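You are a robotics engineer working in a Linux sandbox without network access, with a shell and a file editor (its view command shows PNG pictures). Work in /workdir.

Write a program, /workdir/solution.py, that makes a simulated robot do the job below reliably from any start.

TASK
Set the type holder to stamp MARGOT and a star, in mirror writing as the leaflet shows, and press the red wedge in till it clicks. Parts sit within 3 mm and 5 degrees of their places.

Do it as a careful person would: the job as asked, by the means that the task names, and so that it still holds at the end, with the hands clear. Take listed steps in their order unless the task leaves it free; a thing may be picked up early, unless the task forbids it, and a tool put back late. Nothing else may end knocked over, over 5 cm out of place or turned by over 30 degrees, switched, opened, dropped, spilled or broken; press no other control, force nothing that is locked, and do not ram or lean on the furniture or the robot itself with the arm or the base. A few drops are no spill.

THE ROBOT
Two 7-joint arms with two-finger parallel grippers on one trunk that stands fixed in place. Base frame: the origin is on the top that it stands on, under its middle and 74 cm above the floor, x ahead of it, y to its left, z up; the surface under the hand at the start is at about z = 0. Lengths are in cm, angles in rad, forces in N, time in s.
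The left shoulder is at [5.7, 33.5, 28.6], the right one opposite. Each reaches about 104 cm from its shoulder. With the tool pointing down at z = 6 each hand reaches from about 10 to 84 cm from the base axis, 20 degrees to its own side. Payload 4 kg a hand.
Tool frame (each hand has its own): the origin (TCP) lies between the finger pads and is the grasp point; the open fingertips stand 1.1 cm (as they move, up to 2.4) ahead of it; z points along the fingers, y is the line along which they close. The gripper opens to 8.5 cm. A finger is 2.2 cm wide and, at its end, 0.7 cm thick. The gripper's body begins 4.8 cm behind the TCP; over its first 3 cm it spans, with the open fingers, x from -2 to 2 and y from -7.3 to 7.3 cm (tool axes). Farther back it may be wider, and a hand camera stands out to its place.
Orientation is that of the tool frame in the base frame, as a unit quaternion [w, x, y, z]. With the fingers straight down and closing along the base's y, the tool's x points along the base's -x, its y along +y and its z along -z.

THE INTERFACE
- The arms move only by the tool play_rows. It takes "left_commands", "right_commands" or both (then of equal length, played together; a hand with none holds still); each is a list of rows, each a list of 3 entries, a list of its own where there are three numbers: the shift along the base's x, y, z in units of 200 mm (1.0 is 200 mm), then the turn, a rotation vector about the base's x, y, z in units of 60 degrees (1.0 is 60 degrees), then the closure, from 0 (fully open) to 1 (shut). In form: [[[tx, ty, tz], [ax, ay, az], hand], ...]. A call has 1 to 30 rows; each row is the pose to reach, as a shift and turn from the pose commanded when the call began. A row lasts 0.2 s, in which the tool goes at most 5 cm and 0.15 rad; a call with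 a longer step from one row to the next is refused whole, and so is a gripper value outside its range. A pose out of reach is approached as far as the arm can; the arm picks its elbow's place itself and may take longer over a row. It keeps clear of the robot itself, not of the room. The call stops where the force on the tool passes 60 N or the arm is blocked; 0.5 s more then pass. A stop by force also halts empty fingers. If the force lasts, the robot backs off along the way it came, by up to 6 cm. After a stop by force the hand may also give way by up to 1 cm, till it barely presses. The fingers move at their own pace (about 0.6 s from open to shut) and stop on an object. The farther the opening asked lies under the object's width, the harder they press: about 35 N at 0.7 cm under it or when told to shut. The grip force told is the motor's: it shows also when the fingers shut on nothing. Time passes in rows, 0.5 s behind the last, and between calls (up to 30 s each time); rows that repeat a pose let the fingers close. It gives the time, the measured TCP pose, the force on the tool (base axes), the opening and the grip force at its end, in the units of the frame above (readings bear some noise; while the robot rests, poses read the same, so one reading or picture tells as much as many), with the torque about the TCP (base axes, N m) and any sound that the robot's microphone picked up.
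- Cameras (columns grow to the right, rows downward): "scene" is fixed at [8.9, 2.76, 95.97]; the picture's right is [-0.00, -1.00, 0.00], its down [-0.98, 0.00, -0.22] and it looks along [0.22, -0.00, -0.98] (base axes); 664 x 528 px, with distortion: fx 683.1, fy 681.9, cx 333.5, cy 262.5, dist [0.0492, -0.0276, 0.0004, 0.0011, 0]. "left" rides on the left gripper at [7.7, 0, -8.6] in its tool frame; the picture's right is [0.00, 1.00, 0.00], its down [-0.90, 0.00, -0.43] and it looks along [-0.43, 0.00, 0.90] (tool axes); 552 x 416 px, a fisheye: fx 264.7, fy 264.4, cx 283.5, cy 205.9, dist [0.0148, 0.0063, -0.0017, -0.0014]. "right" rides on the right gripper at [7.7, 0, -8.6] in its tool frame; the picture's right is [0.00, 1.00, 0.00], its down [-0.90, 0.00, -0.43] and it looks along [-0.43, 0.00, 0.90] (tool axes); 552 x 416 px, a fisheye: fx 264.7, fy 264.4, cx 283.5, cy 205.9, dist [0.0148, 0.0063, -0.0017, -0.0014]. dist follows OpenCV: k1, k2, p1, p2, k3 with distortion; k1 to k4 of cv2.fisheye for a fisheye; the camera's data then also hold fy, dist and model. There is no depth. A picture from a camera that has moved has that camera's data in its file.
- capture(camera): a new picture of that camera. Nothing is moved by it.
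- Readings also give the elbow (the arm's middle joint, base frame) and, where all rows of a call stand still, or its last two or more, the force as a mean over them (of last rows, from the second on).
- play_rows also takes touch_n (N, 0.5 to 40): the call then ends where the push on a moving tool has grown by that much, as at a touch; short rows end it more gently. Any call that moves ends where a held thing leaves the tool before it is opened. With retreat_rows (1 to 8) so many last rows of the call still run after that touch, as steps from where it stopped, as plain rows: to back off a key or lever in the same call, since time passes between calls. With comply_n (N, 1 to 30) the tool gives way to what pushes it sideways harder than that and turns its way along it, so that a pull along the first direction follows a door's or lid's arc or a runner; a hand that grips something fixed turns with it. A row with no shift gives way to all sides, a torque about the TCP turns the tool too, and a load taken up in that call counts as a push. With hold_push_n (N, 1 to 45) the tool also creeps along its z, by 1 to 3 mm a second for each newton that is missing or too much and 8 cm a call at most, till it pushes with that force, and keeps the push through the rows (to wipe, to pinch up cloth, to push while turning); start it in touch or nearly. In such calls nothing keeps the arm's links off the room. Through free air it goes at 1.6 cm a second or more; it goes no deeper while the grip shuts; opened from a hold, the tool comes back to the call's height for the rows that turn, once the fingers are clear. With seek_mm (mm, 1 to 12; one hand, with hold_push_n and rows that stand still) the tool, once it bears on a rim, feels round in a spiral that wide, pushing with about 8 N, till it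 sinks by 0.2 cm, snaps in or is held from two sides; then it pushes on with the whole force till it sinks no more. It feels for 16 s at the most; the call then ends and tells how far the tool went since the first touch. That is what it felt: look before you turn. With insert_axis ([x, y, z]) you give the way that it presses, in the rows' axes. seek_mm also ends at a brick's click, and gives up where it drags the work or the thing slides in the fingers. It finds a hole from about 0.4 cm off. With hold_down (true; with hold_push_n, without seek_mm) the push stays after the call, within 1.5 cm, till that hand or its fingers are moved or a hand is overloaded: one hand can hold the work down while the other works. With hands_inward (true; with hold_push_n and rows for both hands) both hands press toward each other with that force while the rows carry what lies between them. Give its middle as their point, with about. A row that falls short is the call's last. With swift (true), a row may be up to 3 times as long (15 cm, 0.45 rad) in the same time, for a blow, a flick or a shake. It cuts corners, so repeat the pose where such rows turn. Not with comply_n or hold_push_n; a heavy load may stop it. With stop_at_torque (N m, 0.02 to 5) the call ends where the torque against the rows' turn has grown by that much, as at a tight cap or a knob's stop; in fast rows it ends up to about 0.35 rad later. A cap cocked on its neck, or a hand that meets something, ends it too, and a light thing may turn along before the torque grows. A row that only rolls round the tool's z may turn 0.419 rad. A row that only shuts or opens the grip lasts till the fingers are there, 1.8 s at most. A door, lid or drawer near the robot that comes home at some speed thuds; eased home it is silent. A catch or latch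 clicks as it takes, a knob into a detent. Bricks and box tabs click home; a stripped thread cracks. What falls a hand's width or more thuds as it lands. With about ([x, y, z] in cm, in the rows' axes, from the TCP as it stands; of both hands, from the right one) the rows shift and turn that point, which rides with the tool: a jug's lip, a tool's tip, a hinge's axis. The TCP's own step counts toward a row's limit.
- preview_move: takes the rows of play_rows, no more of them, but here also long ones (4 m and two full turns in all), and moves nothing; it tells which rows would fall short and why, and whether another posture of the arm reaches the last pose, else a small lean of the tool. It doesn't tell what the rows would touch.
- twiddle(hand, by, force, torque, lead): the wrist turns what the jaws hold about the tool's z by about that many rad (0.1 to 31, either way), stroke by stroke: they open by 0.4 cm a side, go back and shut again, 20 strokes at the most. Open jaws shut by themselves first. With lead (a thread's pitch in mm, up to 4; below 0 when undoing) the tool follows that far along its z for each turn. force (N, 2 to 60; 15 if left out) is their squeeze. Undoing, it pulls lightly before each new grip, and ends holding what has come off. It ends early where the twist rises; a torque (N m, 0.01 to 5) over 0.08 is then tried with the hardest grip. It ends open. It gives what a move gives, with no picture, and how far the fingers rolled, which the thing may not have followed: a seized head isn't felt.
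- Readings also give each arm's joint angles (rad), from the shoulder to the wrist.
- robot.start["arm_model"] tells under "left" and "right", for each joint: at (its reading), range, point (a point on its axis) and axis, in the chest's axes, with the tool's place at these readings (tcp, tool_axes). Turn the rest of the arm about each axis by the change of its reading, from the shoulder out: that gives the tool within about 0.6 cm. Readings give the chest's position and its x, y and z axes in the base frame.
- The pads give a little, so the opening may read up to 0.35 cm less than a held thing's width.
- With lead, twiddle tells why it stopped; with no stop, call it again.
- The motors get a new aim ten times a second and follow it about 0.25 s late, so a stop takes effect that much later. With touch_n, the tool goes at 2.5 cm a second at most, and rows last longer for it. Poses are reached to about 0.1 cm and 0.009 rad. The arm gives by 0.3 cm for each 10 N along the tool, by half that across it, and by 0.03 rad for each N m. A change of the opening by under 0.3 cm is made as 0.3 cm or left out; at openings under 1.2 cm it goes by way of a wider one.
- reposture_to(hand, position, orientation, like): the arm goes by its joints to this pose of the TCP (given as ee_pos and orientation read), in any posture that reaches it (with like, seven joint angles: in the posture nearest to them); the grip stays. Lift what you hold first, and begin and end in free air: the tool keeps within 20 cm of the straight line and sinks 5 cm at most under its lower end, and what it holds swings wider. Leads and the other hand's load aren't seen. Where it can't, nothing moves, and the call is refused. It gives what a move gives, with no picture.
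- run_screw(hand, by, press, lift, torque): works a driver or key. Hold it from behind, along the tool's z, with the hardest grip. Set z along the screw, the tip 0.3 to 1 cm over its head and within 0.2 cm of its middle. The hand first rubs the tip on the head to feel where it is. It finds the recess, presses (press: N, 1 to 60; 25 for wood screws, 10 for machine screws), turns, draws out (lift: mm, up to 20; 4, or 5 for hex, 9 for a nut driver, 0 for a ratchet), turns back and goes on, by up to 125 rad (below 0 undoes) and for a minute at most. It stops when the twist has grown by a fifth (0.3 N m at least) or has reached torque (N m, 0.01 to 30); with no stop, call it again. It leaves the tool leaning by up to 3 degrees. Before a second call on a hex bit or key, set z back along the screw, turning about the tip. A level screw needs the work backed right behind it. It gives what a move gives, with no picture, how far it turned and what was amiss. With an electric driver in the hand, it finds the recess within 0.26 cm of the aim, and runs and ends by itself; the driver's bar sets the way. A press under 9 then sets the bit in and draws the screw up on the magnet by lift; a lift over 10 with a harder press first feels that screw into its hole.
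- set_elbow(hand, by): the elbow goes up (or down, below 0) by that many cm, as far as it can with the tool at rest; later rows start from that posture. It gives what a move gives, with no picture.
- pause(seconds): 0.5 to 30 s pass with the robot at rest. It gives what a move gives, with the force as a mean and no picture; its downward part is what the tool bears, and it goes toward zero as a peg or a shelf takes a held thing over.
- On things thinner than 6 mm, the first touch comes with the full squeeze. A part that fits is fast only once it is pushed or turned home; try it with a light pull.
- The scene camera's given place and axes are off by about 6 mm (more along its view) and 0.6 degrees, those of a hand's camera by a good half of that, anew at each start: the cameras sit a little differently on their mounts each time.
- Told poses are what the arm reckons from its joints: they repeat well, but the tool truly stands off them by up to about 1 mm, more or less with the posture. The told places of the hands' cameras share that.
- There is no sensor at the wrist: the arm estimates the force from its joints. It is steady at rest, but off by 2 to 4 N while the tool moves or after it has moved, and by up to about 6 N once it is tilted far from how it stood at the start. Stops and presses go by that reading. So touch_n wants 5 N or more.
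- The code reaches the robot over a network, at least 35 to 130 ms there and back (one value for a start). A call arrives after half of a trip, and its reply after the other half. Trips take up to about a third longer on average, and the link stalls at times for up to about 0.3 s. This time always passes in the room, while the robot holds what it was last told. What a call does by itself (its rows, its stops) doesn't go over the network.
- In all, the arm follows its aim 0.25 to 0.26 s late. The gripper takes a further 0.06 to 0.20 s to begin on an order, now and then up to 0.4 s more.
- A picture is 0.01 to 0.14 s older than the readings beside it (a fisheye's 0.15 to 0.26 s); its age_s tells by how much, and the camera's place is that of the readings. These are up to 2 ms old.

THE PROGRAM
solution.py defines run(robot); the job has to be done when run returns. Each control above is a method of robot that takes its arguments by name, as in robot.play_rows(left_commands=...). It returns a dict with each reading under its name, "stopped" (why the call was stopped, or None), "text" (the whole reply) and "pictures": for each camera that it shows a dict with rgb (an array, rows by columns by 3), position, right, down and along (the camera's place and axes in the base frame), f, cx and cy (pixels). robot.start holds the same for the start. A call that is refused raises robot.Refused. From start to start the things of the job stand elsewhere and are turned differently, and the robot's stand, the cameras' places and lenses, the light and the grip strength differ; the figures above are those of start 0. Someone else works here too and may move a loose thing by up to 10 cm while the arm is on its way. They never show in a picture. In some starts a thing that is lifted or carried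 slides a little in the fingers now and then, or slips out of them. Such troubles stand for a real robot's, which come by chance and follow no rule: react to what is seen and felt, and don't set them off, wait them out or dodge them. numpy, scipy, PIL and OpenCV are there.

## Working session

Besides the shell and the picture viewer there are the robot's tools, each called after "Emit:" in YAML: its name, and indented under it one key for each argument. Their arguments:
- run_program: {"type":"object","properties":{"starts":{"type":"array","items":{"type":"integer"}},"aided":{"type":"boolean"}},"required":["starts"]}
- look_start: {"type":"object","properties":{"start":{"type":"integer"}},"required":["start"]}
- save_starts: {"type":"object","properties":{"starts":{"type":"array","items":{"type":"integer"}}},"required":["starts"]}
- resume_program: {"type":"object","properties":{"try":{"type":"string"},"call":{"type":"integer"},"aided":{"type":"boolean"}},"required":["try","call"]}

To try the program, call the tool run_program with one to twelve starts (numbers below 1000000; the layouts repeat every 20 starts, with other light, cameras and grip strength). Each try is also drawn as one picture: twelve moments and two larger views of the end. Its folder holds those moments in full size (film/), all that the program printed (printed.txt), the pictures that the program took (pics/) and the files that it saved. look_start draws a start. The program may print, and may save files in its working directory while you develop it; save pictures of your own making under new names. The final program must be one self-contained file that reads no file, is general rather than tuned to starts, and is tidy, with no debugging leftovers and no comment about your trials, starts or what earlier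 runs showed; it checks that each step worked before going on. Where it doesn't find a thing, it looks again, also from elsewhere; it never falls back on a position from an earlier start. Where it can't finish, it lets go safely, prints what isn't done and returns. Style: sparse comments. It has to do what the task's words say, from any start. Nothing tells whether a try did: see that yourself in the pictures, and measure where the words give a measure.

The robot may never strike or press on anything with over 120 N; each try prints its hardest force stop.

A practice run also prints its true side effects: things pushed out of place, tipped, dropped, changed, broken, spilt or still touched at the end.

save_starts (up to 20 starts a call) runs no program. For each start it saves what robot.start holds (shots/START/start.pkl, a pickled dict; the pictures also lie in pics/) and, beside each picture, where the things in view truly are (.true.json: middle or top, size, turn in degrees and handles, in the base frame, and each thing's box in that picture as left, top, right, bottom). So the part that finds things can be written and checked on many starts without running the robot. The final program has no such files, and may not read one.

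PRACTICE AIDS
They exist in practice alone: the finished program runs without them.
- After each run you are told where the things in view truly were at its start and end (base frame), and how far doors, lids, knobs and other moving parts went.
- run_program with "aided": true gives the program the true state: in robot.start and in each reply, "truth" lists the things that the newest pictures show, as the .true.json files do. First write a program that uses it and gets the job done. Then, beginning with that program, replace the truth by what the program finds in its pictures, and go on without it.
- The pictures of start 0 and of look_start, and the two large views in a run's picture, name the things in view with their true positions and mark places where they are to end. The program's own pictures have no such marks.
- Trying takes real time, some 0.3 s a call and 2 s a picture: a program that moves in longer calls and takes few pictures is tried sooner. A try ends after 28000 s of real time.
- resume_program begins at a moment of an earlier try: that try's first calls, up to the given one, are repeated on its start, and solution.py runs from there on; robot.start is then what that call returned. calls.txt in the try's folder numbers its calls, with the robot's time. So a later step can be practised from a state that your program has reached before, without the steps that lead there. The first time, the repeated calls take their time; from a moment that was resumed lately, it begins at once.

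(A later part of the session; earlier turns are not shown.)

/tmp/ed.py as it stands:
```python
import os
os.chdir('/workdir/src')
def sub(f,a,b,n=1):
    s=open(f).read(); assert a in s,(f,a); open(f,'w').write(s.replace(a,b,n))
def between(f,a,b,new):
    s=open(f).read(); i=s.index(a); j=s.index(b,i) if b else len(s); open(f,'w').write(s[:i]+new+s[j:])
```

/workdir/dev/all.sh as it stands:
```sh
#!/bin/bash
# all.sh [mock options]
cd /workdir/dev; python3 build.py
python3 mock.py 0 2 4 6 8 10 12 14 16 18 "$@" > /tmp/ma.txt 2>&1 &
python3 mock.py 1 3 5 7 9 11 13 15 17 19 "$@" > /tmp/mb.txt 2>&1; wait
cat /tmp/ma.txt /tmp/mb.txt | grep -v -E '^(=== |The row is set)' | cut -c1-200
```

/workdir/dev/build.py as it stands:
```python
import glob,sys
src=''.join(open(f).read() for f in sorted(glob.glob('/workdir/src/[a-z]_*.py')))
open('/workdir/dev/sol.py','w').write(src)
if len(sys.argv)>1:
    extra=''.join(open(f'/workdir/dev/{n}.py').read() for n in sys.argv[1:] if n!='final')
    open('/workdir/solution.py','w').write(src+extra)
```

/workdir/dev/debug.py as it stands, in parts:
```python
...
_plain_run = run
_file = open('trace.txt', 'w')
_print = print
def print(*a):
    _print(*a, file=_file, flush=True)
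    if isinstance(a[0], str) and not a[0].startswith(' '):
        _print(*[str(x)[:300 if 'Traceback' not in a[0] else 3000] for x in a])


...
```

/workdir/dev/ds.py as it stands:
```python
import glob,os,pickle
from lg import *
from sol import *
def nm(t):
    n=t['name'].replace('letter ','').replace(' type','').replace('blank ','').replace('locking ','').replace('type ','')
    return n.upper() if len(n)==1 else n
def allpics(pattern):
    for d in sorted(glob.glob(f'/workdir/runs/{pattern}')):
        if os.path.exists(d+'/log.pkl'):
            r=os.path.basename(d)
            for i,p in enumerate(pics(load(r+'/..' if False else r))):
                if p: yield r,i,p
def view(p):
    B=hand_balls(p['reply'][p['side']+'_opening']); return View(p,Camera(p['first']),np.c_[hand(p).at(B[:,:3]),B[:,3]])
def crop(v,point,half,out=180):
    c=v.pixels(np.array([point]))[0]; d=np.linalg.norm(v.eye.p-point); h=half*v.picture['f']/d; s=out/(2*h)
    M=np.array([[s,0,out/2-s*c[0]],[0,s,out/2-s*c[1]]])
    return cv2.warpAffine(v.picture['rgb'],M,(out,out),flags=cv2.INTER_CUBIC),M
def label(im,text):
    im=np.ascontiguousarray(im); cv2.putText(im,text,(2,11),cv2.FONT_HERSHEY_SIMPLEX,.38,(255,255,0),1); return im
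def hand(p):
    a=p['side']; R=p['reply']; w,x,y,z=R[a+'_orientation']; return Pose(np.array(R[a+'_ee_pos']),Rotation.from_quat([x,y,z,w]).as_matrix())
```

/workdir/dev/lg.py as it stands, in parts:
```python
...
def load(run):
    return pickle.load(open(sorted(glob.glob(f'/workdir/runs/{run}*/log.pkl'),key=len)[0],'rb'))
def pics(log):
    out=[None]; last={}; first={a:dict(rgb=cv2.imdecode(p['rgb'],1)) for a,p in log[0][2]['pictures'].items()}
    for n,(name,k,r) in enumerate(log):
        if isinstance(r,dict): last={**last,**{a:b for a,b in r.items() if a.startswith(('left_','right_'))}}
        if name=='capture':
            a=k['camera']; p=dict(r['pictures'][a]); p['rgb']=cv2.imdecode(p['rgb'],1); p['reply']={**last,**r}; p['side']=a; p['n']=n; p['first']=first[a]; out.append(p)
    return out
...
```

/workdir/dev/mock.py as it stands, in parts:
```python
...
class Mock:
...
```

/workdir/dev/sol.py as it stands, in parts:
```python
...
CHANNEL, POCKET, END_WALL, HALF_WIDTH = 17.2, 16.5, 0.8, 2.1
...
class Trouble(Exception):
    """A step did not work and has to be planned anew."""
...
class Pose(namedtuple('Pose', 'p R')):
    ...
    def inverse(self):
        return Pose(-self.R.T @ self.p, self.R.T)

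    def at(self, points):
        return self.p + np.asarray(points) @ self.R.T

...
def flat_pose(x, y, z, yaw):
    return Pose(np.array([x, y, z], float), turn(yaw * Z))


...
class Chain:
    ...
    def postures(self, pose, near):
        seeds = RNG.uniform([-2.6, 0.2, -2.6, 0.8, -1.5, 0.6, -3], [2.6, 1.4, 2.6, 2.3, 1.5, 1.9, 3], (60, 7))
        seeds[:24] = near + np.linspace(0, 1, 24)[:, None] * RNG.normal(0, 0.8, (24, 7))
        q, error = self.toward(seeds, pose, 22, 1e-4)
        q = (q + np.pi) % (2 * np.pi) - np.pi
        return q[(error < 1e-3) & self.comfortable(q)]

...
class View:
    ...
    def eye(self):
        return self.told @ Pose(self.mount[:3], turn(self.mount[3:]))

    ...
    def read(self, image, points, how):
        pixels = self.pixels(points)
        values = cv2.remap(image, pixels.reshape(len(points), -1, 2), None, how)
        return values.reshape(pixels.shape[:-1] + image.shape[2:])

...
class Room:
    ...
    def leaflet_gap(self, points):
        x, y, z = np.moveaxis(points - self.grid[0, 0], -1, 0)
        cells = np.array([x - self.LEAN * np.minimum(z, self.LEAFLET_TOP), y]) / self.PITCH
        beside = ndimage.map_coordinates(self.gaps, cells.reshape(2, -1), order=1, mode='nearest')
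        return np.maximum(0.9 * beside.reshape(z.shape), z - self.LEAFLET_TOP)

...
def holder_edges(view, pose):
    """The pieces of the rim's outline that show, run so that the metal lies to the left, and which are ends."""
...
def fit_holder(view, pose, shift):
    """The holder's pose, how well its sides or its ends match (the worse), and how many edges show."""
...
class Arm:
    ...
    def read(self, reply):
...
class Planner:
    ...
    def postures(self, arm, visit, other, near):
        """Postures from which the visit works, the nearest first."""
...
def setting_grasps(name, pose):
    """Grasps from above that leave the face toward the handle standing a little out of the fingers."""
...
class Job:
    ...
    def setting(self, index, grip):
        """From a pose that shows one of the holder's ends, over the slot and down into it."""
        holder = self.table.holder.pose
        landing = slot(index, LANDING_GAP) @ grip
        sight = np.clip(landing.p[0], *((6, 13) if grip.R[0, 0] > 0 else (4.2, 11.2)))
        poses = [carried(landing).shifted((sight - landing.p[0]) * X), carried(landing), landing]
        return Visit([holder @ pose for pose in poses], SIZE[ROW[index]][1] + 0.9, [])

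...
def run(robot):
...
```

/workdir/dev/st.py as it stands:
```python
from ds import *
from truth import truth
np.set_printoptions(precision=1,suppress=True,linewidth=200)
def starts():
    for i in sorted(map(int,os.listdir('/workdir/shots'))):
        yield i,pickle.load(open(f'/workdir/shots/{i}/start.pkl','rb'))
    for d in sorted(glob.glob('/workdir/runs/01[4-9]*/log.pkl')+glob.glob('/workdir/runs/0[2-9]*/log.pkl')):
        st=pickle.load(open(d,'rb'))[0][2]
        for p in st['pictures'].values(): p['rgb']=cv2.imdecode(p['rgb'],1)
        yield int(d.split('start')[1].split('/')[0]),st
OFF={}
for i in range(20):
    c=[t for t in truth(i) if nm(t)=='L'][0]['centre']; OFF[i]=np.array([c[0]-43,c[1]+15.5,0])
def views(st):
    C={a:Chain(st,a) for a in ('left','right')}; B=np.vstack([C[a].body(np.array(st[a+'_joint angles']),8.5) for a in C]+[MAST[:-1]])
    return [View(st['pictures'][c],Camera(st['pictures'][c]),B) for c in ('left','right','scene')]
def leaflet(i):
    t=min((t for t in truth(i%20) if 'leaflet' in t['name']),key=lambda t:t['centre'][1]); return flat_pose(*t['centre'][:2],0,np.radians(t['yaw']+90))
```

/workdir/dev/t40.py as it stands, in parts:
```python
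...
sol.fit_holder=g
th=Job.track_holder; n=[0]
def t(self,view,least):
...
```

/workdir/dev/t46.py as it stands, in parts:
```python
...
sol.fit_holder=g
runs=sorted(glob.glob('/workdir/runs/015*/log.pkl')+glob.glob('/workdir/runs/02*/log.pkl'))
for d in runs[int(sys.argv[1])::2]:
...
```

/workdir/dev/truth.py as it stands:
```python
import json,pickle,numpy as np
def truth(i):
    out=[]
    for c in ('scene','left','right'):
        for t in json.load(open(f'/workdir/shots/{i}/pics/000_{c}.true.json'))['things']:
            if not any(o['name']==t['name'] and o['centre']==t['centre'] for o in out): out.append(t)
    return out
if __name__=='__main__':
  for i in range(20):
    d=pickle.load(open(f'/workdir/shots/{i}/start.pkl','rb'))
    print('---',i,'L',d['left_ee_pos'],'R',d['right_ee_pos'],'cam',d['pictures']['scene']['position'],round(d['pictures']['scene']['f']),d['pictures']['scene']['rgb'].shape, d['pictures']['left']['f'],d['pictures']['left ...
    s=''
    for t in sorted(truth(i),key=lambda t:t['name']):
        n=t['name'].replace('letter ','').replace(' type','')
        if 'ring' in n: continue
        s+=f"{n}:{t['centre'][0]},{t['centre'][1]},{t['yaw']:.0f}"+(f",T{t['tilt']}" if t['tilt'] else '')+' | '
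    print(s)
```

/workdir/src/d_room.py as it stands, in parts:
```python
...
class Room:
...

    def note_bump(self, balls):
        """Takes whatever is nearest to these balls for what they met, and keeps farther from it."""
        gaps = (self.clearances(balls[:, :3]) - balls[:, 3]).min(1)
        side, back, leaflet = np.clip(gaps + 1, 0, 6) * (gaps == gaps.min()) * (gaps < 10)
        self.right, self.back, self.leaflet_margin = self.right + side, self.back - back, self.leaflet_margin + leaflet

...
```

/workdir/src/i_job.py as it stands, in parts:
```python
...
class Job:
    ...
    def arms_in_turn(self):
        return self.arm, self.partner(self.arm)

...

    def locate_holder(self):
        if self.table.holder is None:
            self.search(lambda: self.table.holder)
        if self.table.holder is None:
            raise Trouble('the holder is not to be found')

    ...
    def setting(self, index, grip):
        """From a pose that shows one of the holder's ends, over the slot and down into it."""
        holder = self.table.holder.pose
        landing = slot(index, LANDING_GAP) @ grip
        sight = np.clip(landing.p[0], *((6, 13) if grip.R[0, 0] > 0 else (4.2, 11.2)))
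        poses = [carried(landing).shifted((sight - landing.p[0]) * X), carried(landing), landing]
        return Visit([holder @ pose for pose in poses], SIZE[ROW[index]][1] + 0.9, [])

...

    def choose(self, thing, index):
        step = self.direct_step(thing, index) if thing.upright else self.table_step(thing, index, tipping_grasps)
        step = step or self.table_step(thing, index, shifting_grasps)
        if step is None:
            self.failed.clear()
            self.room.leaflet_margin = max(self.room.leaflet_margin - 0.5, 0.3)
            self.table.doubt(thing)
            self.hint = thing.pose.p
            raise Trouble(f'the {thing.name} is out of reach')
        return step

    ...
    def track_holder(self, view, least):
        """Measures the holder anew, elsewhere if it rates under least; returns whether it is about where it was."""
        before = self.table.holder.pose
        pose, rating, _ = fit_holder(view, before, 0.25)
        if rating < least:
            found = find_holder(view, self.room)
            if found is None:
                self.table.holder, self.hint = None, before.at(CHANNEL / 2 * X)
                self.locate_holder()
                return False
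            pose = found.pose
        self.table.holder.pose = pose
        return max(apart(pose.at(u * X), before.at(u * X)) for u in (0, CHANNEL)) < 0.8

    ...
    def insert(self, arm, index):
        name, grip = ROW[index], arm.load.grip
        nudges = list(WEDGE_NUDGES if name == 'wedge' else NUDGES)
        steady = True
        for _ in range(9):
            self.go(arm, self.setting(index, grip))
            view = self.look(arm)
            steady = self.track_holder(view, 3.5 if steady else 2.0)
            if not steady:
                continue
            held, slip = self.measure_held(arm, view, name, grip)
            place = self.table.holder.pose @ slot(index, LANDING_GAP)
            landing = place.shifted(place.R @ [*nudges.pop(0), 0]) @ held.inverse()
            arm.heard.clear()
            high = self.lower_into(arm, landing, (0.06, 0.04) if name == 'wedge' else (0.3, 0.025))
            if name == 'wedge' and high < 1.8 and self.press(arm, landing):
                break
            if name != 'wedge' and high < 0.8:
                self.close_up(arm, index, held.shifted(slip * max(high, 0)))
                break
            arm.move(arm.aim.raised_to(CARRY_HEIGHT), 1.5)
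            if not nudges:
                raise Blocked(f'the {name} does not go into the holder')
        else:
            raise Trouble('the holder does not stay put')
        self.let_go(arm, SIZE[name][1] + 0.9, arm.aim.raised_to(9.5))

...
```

```bash
cd /workdir/dev; python3 -c "
import cv2,numpy as np
cv2.imwrite('a.png',np.hstack([cv2.imread(x) for x in ('/tmp/m5/035.png','/tmp/m10/029.png')]))"; cat > t49.py <<'E'
from st import *
np.set_printoptions(precision=2)
rows=[]
for d in sorted(glob.glob('/workdir/runs/02*/log.pkl')+glob.glob('/workdir/runs/015*/log.pkl')):
    r=d.split('/')[-2]; P=pics(load(r))
    for line in open(d.replace('log.pkl','trace.txt')):
        if 'track_holder' in line:
            k=int(line.split(' p')[1].split()[0]); p=P[k]; t=[t for t in p['reply']['truth'] if nm(t)=='holder']
            if not t: continue
            t=t[0]; H=flat_pose(*t['centre'][:2],0,np.radians(t['yaw']))@Pose(-3.35*X,np.eye(3)); v=view(p)
            pose,rating,edges=fit_holder(v,H,.25); e=holder_edges(v,pose)[1]; L=H.inverse()@hand(p)
            rows.append((rating,edges,e.sum(),L.p[0],L.R[0,0],'False' in line))
            if rating<4.2 or 'False' in line: print(r,k,np.array(rows[-1]))
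R=np.array(rows); print(len(R)); print(np.percentile(R[:,:3],[0,1,5,50],axis=0))
E
python3 t49.py
```

```text
015_start121 23 [ 4.08 20.    4.   10.47 -1.    0.  ]
015_start122 10 [ 6.6  23.    3.    0.85  1.    1.  ]
015_start122 17 [0.   0.   1.   6.72 1.   0.  ]
015_start122 32 [ 4.23 30.    6.   37.14 -0.01  1.  ]
015_start123 11 [ 6.95 23.    3.    0.3   1.    1.  ]
015_start123 12 [0.   0.   1.   6.09 1.   0.  ]
015_start123 26 [ 3.96 13.    3.    6.78 -1.    0.  ]
015_start123 29 [ 4.12 17.    3.    8.88 -1.    0.  ]
015_start123 32 [ 3.8  20.    4.   10.65 -1.    0.  ]
015_start123 38 [ 0.    0.    1.   11.21 -1.    0.  ]
015_start123 49 [ 2.63 15.    3.   13.12  1.    0.  ]
015_start124 20 [ 3.63 20.    4.    6.86  1.    0.  ]
015_start124 23 [ 4.18 17.    4.    8.76 -1.    0.  ]
015_start124 26 [ 3.79 20.    4.   10.56 -1.    0.  ]
015_start124 30 [ 3.78 20.    4.   11.21 -1.    0.  ]
015_start124 33 [ 3.71 12.    3.   13.03  1.    0.  ]
015_start124 36 [ 3.47 11.    3.   12.96  1.    0.  ]
015_start125 32 [ 4.12 22.    4.   11.23 -1.    0.  ]
015_start127 32 [ 0.   0.   1.  11.1 -1.   0. ]
015_start129 13 [ 3.65 11.    3.    4.11 -1.    0.  ]
015_start129 16 [ 3.77 13.    3.    5.25 -1.    0.  ]
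015_start129 19 [ 3.9 15.   3.   6.7 -1.   0. ]
015_start129 22 [ 3.75 17.    3.    8.75 -1.    0.  ]
015_start129 25 [ 3.87 20.    4.   10.57 -1.    0.  ]
015_start129 34 [ 4.16 11.    3.   12.95  1.    0.  ]
015_start129 46 [ 0.31 23.    2.   11.46 -1.    0.  ]
015_start129 47 [ 3.4  26.    5.   11.27 -1.    0.  ]
015_start131 7 [ 4.1  21.    5.    5.92  1.    0.  ]
015_start131 16 [ 3.79 20.    4.    5.92  1.    0.  ]
015_start131 19 [ 3.94 20.    4.    6.67  1.    0.  ]
015_start131 23 [ 3.65 17.    3.    8.7   1.    0.  ]
015_start131 27 [ 4.2  20.    4.   10.48 -1.    0.  ]
015_start131 30 [ 3.87 20.    4.   11.28 -1.    0.  ]
015_start131 33 [ 3.84 20.    4.   11.16 -1.    0.  ]
015_start131 39 [ 3.56 11.    3.   12.94  1.    0.  ]
015_start131 47 [ 3.74 23.    5.   11.18 -1.    0.  ]
015_start133 40 [ 4.   14.    4.   12.92  1.    0.  ]
020_start129 5 [ 3.72 11.    3.    3.86 -1.    0.  ]
020_start129 8 [ 3.66 11.    3.    4.06 -1.    0.  ]
020_start129 11 [ 3.31 13.    3.    5.28 -1.    0.  ]
020_start129 17 [ 3.49 15.    3.    6.7  -1.    0.  ]
020_start129 20 [ 3.4  17.    3.    8.64 -1.    0.  ]
020_start129 23 [ 3.65 20.    4.   10.5  -1.    0.  ]
020_start129 26 [ 4.06 13.    3.   12.09  1.    0.  ]
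020_start129 32 [ 3.82 11.    3.   13.    1.    0.  ]
020_start129 40 [ 4.06 12.    4.   12.98  1.    0.  ]
020_start136 15 [ 3.14 22.    4.    5.85  1.    0.  ]
020_start136 24 [ 2.76 20.    4.   10.58 -1.    0.  ]
020_start144 14 [ 3.74 23.    5.    6.15  1.    0.  ]
020_start144 17 [ 3.76 13.    3.    5.31 -1.    0.  ]
020_start144 47 [ 3.43 25.    5.   11.18 -1.    0.  ]
020_start150 15 [ 0.88 20.    4.    6.01  1.    0.  ]
020_start158 41 [ 4.17 13.    4.   13.19  1.    0.  ]
021_start161 5 [ 1.65 20.    4.    5.95  1.    0.  ]
021_start161 54 [ 3.93 23.    5.   11.22 -1.    0.  ]
021_start168 23 [0.   0.   1.   6.09 1.   0.  ]
021_start168 35 [ 0.    0.    1.   11.38 -1.    0.  ]
021_start172 12 [ 3.3 22.   4.   5.9  1.   0. ]
021_start172 15 [ 3.55 20.    4.    6.73  1.    0.  ]
021_start172 38 [ 3.98 12.    3.   12.96  1.    0.  ]
021_start172 44 [ 4.19 11.    3.   12.98  1.    0.  ]
320
[[ 0.    0.    1.  ]
 [ 0.    0.    1.  ]
 [ 3.43 11.    3.  ]
 [ 5.45 15.    3.  ]]
```

View /workdir/dev/a.png

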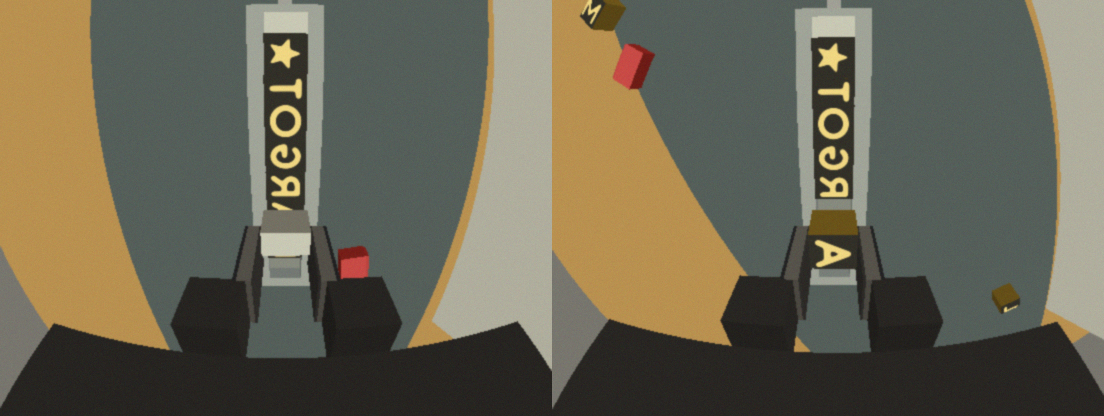

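```bash
cd /workdir/src; python3 - <<'E'
exec(open('/tmp/ed.py').read())
sub('i_job.py',"((6, 13) if grip.R[0, 0] > 0 else (4.2, 11.2))","((6.9, 13) if grip.R[0, 0] > 0 else (4.2, 10.3))")
sub('i_job.py',"3.5 if steady else 2.0","3.2 if steady else 2.0")
E
cd ../dev; ./all.sh --seed 1 > /tmp/all.txt 2>&1; cat /tmp/all.txt
```

```text
Still running in the background as job /tmp/bash_jobs.1000/6bdf4168104a (pid 7469).
```

```bash
pgrep -af mock.py; cat /tmp/ma.txt /tmp/mb.txt | grep -v -E '^(=== |The row is set)' | cut -c1-200
```

```text
RESULT 0 OK clock 257 calls 182 pics 39 reposes 1 cpu 28 hits 0
RESULT 2 OK clock 286 calls 200 pics 40 reposes 6 cpu 36 hits 0
O: there is no free way
RESULT 4 OK clock 479 calls 275 pics 48 reposes 15 cpu 51 hits 0
star: there is no free way
RESULT 6 OK clock 422 calls 256 pics 47 reposes 10 cpu 48 hits 0
RESULT 8 OK clock 329 calls 202 pics 41 reposes 1 cpu 37 hits 0
RESULT 10 OK clock 347 calls 202 pics 41 reposes 6 cpu 33 hits 0
RESULT 12 OK clock 289 calls 198 pics 41 reposes 4 cpu 33 hits 0
RESULT 14 OK clock 314 calls 214 pics 43 reposes 3 cpu 43 hits 0
RESULT 16 OK clock 366 calls 229 pics 44 reposes 10 cpu 41 hits 0
RESULT 18 OK clock 305 calls 202 pics 43 reposes 1 cpu 36 hits 0
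RESULT 1 OK clock 315 calls 209 pics 42 reposes 10 cpu 40 hits 0
RESULT 3 OK clock 409 calls 248 pics 47 reposes 10 cpu 44 hits 0
RESULT 5 OK clock 350 calls 217 pics 43 reposes 10 cpu 37 hits 0
RESULT 7 OK clock 320 calls 210 pics 43 reposes 4 cpu 32 hits 0
```

```bash
pkill -f mock.py; cd /workdir/dev; cat > t50.py <<'E'
import sys
from mock import *
np.set_printoptions(precision=2,suppress=True,linewidth=200)
m=Mock(int(sys.argv[1]),int(sys.argv[2]))
c=Job.choose
def ch(self,thing,index):
    R=self.room; n=[[len(self.postures(a,self.setting(index,g))) for _,g in setting_grasps(thing.name,thing.pose)] for a in self.arms]
    print('choose',thing.name,n,'wall',R.right-m.off[1],R.back-m.off[0],R.leaflet_margin,flush=True)
    if not np.sum(n):
        for k in ('leaflet_margin','right','back'):
            old=getattr(R,k); setattr(R,k,old+(1 if k=='back' else -1)); print(k,[[len(self.postures(a,self.setting(index,g))) for _,g in setting_grasps(thing.name,thing.pose)] for a in self.arms]); setattr(R,k,old)
        print(R.leaflet_gap(m.leaf.at([[(-9.6+.5*z,y,z) for y in (-21,0,21)] for z in (0,10,20,26)])))
        sys.exit()
    return c(self,thing,index)
Job.choose=ch
run(m)
E
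timeout 200 python3 t50.py 9 1
```

```text
choose spacer [[0, 0, 0, 0], [16, 16, 19, 14]] wall -45.7 77.2 1.3
choose spacer [[0, 0, 0, 0], [16, 24, 13, 20]] wall -45.7 77.2 1.3
choose star [[0, 0], [24, 33]] wall -45.7 77.2 1.3
choose star [[0, 0], [31, 24]] wall -45.7 77.2 1.3
choose T [[0, 0], [34, 22]] wall -45.7 77.2 1.3
choose O [[0, 0, 0, 0], [35, 33, 35, 32]] wall -45.7 77.2 1.3
choose G [[0, 0], [39, 28]] wall -45.7 77.2 1.3
choose R [[0, 0], [37, 32]] wall -45.7 77.2 1.3
choose A [[0, 0], [35, 35]] wall -45.7 77.2 1.3
choose M [[0, 0], [33, 36]] wall -45.7 77.2 1.3
choose spacer [[0, 0, 0, 0], [0, 0, 0, 0]] wall -45.7 77.2 1.3
leaflet_margin [[0, 0, 0, 0], [28, 38, 29, 37]]
right [[0, 0, 0, 0], [0, 0, 0, 0]]
back [[0, 0, 0, 0], [0, 0, 0, 0]]
[[-0.14 -0.29  0.62]
 [-0.45 -0.28  0.63]
 [-0.45 -0.27  0.72]
 [-0.44 -0.26  0.77]]
```

```bash
cd /workdir/src; python3 - <<'E'
exec(open('/tmp/ed.py').read())
f='i_job.py'
sub(f,"""    def choose(self, thing, index):
""","""    def reaches_slot(self, thing, index):
        return any(len(self.postures(arm, self.setting(index, grip)))
                   for arm, (_, grip) in product(self.arms_in_turn(), setting_grasps(thing.name, thing.pose)))

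    def choose(self, thing, index):
        while not self.reaches_slot(thing, index):
            if not self.room.allow_nearer():
                self.lose_holder()
                raise Trouble('the holder is out of reach')
""")
sub(f,"""            self.room.leaflet_margin = max(self.room.leaflet_margin - 0.5, 0.3)
""","""            self.room.allow_nearer()
""")
sub(f,"""                self.table.holder, self.hint = None, before.at(CHANNEL / 2 * X)
""","""                self.lose_holder()
""")
sub(f,"""    def locate_holder(self):
""","""    def lose_holder(self):
        self.table.holder, self.hint = None, self.table.holder.pose.at(CHANNEL / 2 * X)

    def locate_holder(self):
""")
sub('d_room.py',"""    def note_bump(self, balls):""","""    def allow_nearer(self):
        \"\"\"Gives up some of the margin to the leaflets; returns whether any was left.\"\"\"
        before, self.leaflet_margin = self.leaflet_margin, max(self.leaflet_margin - 0.35, -0.4)
        return self.leaflet_margin < before

    def note_bump(self, balls):""")
E
cd ../dev; python3 build.py; (timeout 550 python3 mock.py 9 11 13 15 --seed 1 > /tmp/ma.txt 2>&1 &  timeout 550 python3 mock.py 17 19 9 --seed 2 > /tmp/mb.txt 2>&1; wait); cat /tmp/ma.txt /tmp/mb.txt | grep -v -E '^(=== |The row is set)' | cut -c1-200
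```

```text
RESULT 9 OK clock 331 calls 210 pics 41 reposes 10 cpu 34 hits 0
RESULT 11 OK clock 397 calls 251 pics 47 reposes 10 cpu 50 hits 0
RESULT 13 OK clock 293 calls 194 pics 43 reposes 3 cpu 34 hits 0
RESULT 15 OK clock 323 calls 208 pics 42 reposes 5 cpu 25 hits 0
spacer: the spacer is out of reach
RESULT 17 OK clock 337 calls 218 pics 42 reposes 4 cpu 38 hits 0
RESULT 19 OK clock 284 calls 202 pics 42 reposes 5 cpu 33 hits 0
RESULT 9 OK clock 343 calls 209 pics 44 reposes 1 cpu 31 hits 0
```

```bash
cd /workdir; ls; ls runs | tail -30; wc -l src/*; cat dev/build.py
```

```text
dev
pics
runs
shots
solution.py
src
start0
015_start123
015_start124
015_start125
015_start127
015_start129
015_start131
015_start132
015_start133
015_start136
015_start139
020_start125
020_start129
020_start136
020_start140
020_start144
020_start146
020_start148
020_start150
020_start154
020_start155
020_start157
020_start158
021_start160
021_start161
021_start162
021_start163
021_start165
021_start167
021_start168
021_start172
   86 src/a_base.py
   75 src/b_body.py
   85 src/c_view.py
   73 src/d_room.py
  230 src/e_fit.py
  230 src/f_find.py
  237 src/g_move.py
  144 src/h_table.py
  650 src/i_job.py
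 1810 total
import glob,sys
src=''.join(open(f).read() for f in sorted(glob.glob('/workdir/src/[a-z]_*.py')))
open('/workdir/dev/sol.py','w').write(src)
if len(sys.argv)>1:
    extra=''.join(open(f'/workdir/dev/{n}.py').read() for n in sys.argv[1:] if n!='final')
    open('/workdir/solution.py','w').write(src+extra)
```

```bash
cd /workdir/src; cat a_base.py b_body.py c_view.py
```

```text
"""Set a type holder for "MARGOT" and a star, in mirror writing, and lock the row with the red wedge.

Lengths are in cm and angles in rad. A pose is a Pose(p, R) in the base frame.
"""
from collections import namedtuple
from contextlib import suppress
from itertools import chain, islice, product

import cv2
import numpy as np
from scipy import ndimage
from scipy.spatial.transform import Rotation

# The leaflet's order, from the handle on.
ROW = ['spacer', 'star', 'T', 'O', 'G', 'R', 'A', 'M', 'spacer', 'wedge']
TYPE_WIDTH = dict(star=2.2, T=1.4, O=2.0, G=1.8, R=1.6, A=1.9, M=2.3, K=1.6, L=1.3)
SIZE = {name: np.array([width, 2.2, 2.5]) for name, width in TYPE_WIDTH.items()}
SIZE.update(spacer=np.array([1.2, 2.2, 2.2]), wedge=np.array([1.4, 2.8, 2.2]))
REVERSIBLE = ('spacer', 'O', 'wedge')
RELIEF = 0.13

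# The holder's frame lies on the table under the channel's handle end; x runs along the channel.
CHANNEL, POCKET, END_WALL, HALF_WIDTH = 17.2, 16.5, 0.8, 2.1
FLOOR, RIM = 0.8, 2.0

X, Y, Z = np.eye(3)
RNG = np.random.default_rng(0)


class Trouble(Exception):
    """A step did not work and has to be planned anew."""


class Blocked(Trouble):
    """The arm can't do a step in the way that was chosen."""


class Pose(namedtuple('Pose', 'p R')):
    def __matmul__(self, other):
        return Pose(self.p + self.R @ other.p, self.R @ other.R)

    def inverse(self):
        return Pose(-self.R.T @ self.p, self.R.T)

    def at(self, points):
        return self.p + np.asarray(points) @ self.R.T

    def shifted(self, by):
        return Pose(self.p + by, self.R)

    def raised_to(self, z):
        return self.shifted(max(z - self.p[2], 0) * Z)


def turn(vector):
    return Rotation.from_rotvec(vector).as_matrix()


def turn_between(start, end):
    return Rotation.from_matrix(end @ np.swapaxes(start, -1, -2)).as_rotvec()


def unit(v):
    return v / np.maximum(np.linalg.norm(v, axis=-1, keepdims=True), 1e-9)


def bearing(v):
    return np.arctan2(v[1], v[0])


def flat_pose(x, y, z, yaw):
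    return Pose(np.array([x, y, z], float), turn(yaw * Z))


def hand_axes(heading, tilt=0.0):
    """Fingers down, the camera looking toward heading; a positive tilt lifts the camera."""
    return turn(heading * Z) @ turn(tilt * Y) @ np.diag([-1.0, 1.0, -1.0])


def fingertip(opening):
    """How far the fingertips stand ahead of the TCP."""
    return np.sqrt(5.7 ** 2 - (opening / 2 - 0.6) ** 2) - 3.32


def extent(name, R):
    return np.abs(R) @ SIZE[name]


STROKE = 8.55


def hand_balls(opening):
    """The gripper as balls (x, y, z, radius) in the tool frame."""
    y, z = opening / 2, fingertip(opening)
    finger = [(x, y + 0.35, z - 0.38, 0.38) for x in (-0.75, 0, 0.75)]
    finger += [(x, y + 0.4, z - 1.4, 0.55) for x in (-0.6, 0.6)]
    finger += [(x, y + 0.65, z - 2.7, 0.8) for x in (-0.5, 0.5)]
    finger += [(x, 0.5 * y + 1.0, z - 5.4, 1.3) for x in (-0.9, 0.9)]
    finger += [(0, y + 1.6, z - 4.5, 1.6), (0, 0.6 * y + 3.7, 0.6 * z - 5.2, 1.6), (0, 0.3 * y + 4.9, -5.5, 1.5),
               (0, 5.8, -7.0, 1.7), (0, 3.4, -8.0, 2.4), (5, 2.2, -17, 3.0)]
    middle = [(0, 0, -8, 3.2), (0, 0, -11.5, 4.0), (8.2, 0, -9.7, 2.2), (5.5, 0, -12, 2.0), (0, 0, -16, 4.5)]
    return np.array(finger + [(a, -b, c, r) for a, b, c, r in finger] + middle)


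class Chain:
    """An arm's kinematics, for many postures at once."""
    LINKS = [(1, 3, 0.4, 6.0), (1, 3, 0.6, 6.0), (1, 3, 0.8, 6.0), (1, 3, 1.0, 7.5), (3, 5, 0.25, 5.5),
             (3, 5, 0.5, 5.0), (3, 5, 0.75, 5.0), (3, 5, 1.0, 6.0), (5, 6, 0.35, 5.0), (5, 6, 0.65, 4.5)]

    def __init__(self, start, side):
        model = start['arm_model'][side]
        chest = Pose(np.array(start['chest position']), np.array(start['chest axes']).T)
        self.zero = np.array(model['at'])
        self.low, self.high = np.array(model['range']).T
        self.points = chest.at(model['point'])
        self.axes = unit(np.array(model['axis']) @ chest.R.T)
        self.cross = np.cross(np.eye(3), self.axes[:, None])
        self.tool = chest @ Pose(np.array(model['tcp']), np.array(model['tool_axes']).T)
        self.column = np.array([[*self.points[1, :2], z, 6.5] for z in (3, 9, 15, 21, 28.5)])

    def forward(self, q):
        angle = (q - self.zero)[:, :, None, None]
        turns = np.eye(3) + np.sin(angle) * self.cross + (1 - np.cos(angle)) * (self.cross @ self.cross)
        R, shift, joints, axes = np.tile(np.eye(3), (len(q), 1, 1)), 0, [], []
        for i, point in enumerate(self.points):
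            joints.append(R @ point + shift)
            axes.append(R @ self.axes[i])
            R = R @ turns[:, i]
            shift = joints[-1] - R @ point
        return R @ self.tool.p + shift, R @ self.tool.R, np.stack(joints, 1), np.stack(axes, 1)

    def toward(self, q, pose, steps, damping=1e-6):
        """Least joint motion to the pose, which is also how the controller follows rows."""
        for _ in range(steps):
            p, R, joints, axes = self.forward(q)
            J = np.concatenate([np.cross(axes, p[:, None] - joints) / 100, axes], 2)
            error = np.concatenate([(pose.p - p) / 100, turn_between(R, pose.R)], 1)
            dq = (J @ np.linalg.solve(J.transpose(0, 2, 1) @ J + damping * np.eye(6), error[..., None]))[..., 0]
            q = q + dq / np.maximum(np.abs(dq).max(1, keepdims=True) / 0.6, 1)
        return q, np.linalg.norm(error, axis=1)

    def postures(self, pose, near):
        seeds = RNG.uniform([-2.6, 0.2, -2.6, 0.8, -1.5, 0.6, -3], [2.6, 1.4, 2.6, 2.3, 1.5, 1.9, 3], (60, 7))
        seeds[:24] = near + np.linspace(0, 1, 24)[:, None] * RNG.normal(0, 0.8, (24, 7))
        q, error = self.toward(seeds, pose, 22, 1e-4)
        q = (q + np.pi) % (2 * np.pi) - np.pi
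        return q[(error < 1e-3) & self.comfortable(q)]

    def comfortable(self, q):
        within = np.all((q > self.low + 0.05) & (q < self.high - 0.05), -1)
        return within & (q[..., 3] > 0.45) & (np.abs(q[..., 5]) > 0.25)

    def balls(self, q, hand):
        p, R, joints, _ = self.forward(q)
        links = np.stack([joints[:, a] * (1 - s) + joints[:, b] * s for a, b, s, _ in self.LINKS], 1)
        centres = np.concatenate([links, p[:, None] + hand[:, :3] @ R.transpose(0, 2, 1)], 1)
        return centres, np.r_[[link[3] for link in self.LINKS], hand[:, 3]]

    def body(self, q, opening):
        centres, radii = self.balls(q[None], hand_balls(opening))
        return np.vstack([np.c_[centres[0], radii], self.column])


# The robot's middle stand: foot, bracket, the pole that leans back, and its head.
MAST = np.array([(3.2 * np.cos(a), 3.2 * np.sin(a), 2.2, 2.6) for a in np.arange(0, 6.2, 0.7)] +
                [(x, y, 8.0, 2.1) for x in np.arange(-11.2, 6, 2.1) for y in (-1.6, 1.6)] +
                [(-0.23 * z, 0, 9.5 + z, 2.6) for z in np.arange(0, 72, 2.6)] + [(-12, 0, 92, 14)])


class Camera:
    """A camera's corrections: of its colours, from the paper and walls in a wide view, and of its place and turn."""
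    WHITE = np.array([1.05, 1, 0.9])

    def __init__(self, picture):
        colours = cv2.blur(picture['rgb'], (5, 5))[::4, ::4].reshape(-1, 3).astype(float)
        colours = colours[(colours.max(1) < 245) & (colours.min(1) > 25)]
        pale = colours[colours[:, 2] >= np.percentile(colours[:, 2], 80)]
        self.gains = np.float32(np.clip(self.WHITE / np.median(pale / pale[:, 1:2], 0), 0.75, 1.3))
        self.mount = np.zeros(6)


class View:
    """A camera's picture, without the parts that the hiders (balls) cover."""

    def __init__(self, picture, camera, hiders):
        self.picture, self.mount = picture, camera.mount
        self.rgb = cv2.GaussianBlur(picture['rgb'] * camera.gains, (0, 0), 0.6)
        self.told = Pose(np.array(picture['position']),
                         np.stack([picture[k] for k in ('right', 'down', 'along')], 1))
        rows, columns = self.rgb.shape[:2]
        self.clear = np.zeros((rows, columns), np.uint8)
        cv2.circle(self.clear, (round(picture['cx']), round(picture['cy'])), round(1.04 * picture['f']), 1, -1)
        self.clear[:3] = self.clear[-3:] = self.clear[:, :3] = self.clear[:, -3:] = 0
        around = np.linspace(0, 2 * np.pi, 16, endpoint=False)[:, None]
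        for ball in hiders:
            ray = ball[:3] - self.told.p
            distance = np.linalg.norm(ray)
            if distance > 1.2 * ball[3] and ray @ self.told.R[:, 2] > -ball[3]:
                a = unit(np.cross(ray, self.told.R[:, 1] + 0.01))
                ring = (np.cos(around) * a + np.sin(around) * np.cross(unit(ray), a)) * 1.1 * ball[3]
                cv2.fillConvexPoly(self.clear, self.pixels(ball[:3] + ring).round().astype(np.int32), 0)

    @property
    def eye(self):
        return self.told @ Pose(self.mount[:3], turn(self.mount[3:]))

    def pixels(self, points):
        c, k = self.picture, [float(v) for v in self.picture['dist']]
        eye = self.eye
        local = ((points - eye.p) @ eye.R).astype(np.float32)
        radius = np.hypot(local[..., 0], local[..., 1]) + 1e-9
        angle = np.arctan2(radius, local[..., 2])
        if c['model'] != 'fisheye':
            angle, k = np.tan(np.minimum(angle, 1.2)), [k[0], k[1], k[4], 0]
        square = np.minimum(angle * angle, 2.0)
        scale = angle * (1 + square * (k[0] + square * (k[1] + square * (k[2] + square * k[3])))) / radius
        return local[..., :2] * scale[..., None] * np.float32([c['f'], c['fy']]) + np.float32([c['cx'], c['cy']])

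    def read(self, image, points, how):
        pixels = self.pixels(points)
        values = cv2.remap(image, pixels.reshape(len(points), -1, 2), None, how)
        return values.reshape(pixels.shape[:-1] + image.shape[2:])

    def colours(self, points):
        return self.read(self.rgb, points, cv2.INTER_CUBIC)

    def shows(self, points):
        return self.read(self.clear, points, cv2.INTER_NEAREST) > 0

    def detail(self, points):
        """Pixels per cm on a level surface there."""
        ray = self.eye.p - points
        return self.picture['f'] * ray[..., 2] / np.sum(ray * ray, -1)

    def at_height(self, point, z):
        ray = point - self.eye.p
        return point + ray * (z - point[2]) / ray[2]


def level_grid(x0, x1, y0, y1, pitch, z):
    x, y = np.meshgrid(np.arange(x0, x1, pitch), np.arange(y0, y1, pitch), indexing='ij')
    return np.stack([x, y, np.full_like(x, z, dtype=float)], -1)


def morph(image, how, size):
    return cv2.morphologyEx(image, how, np.ones((size, size), np.uint8))
```

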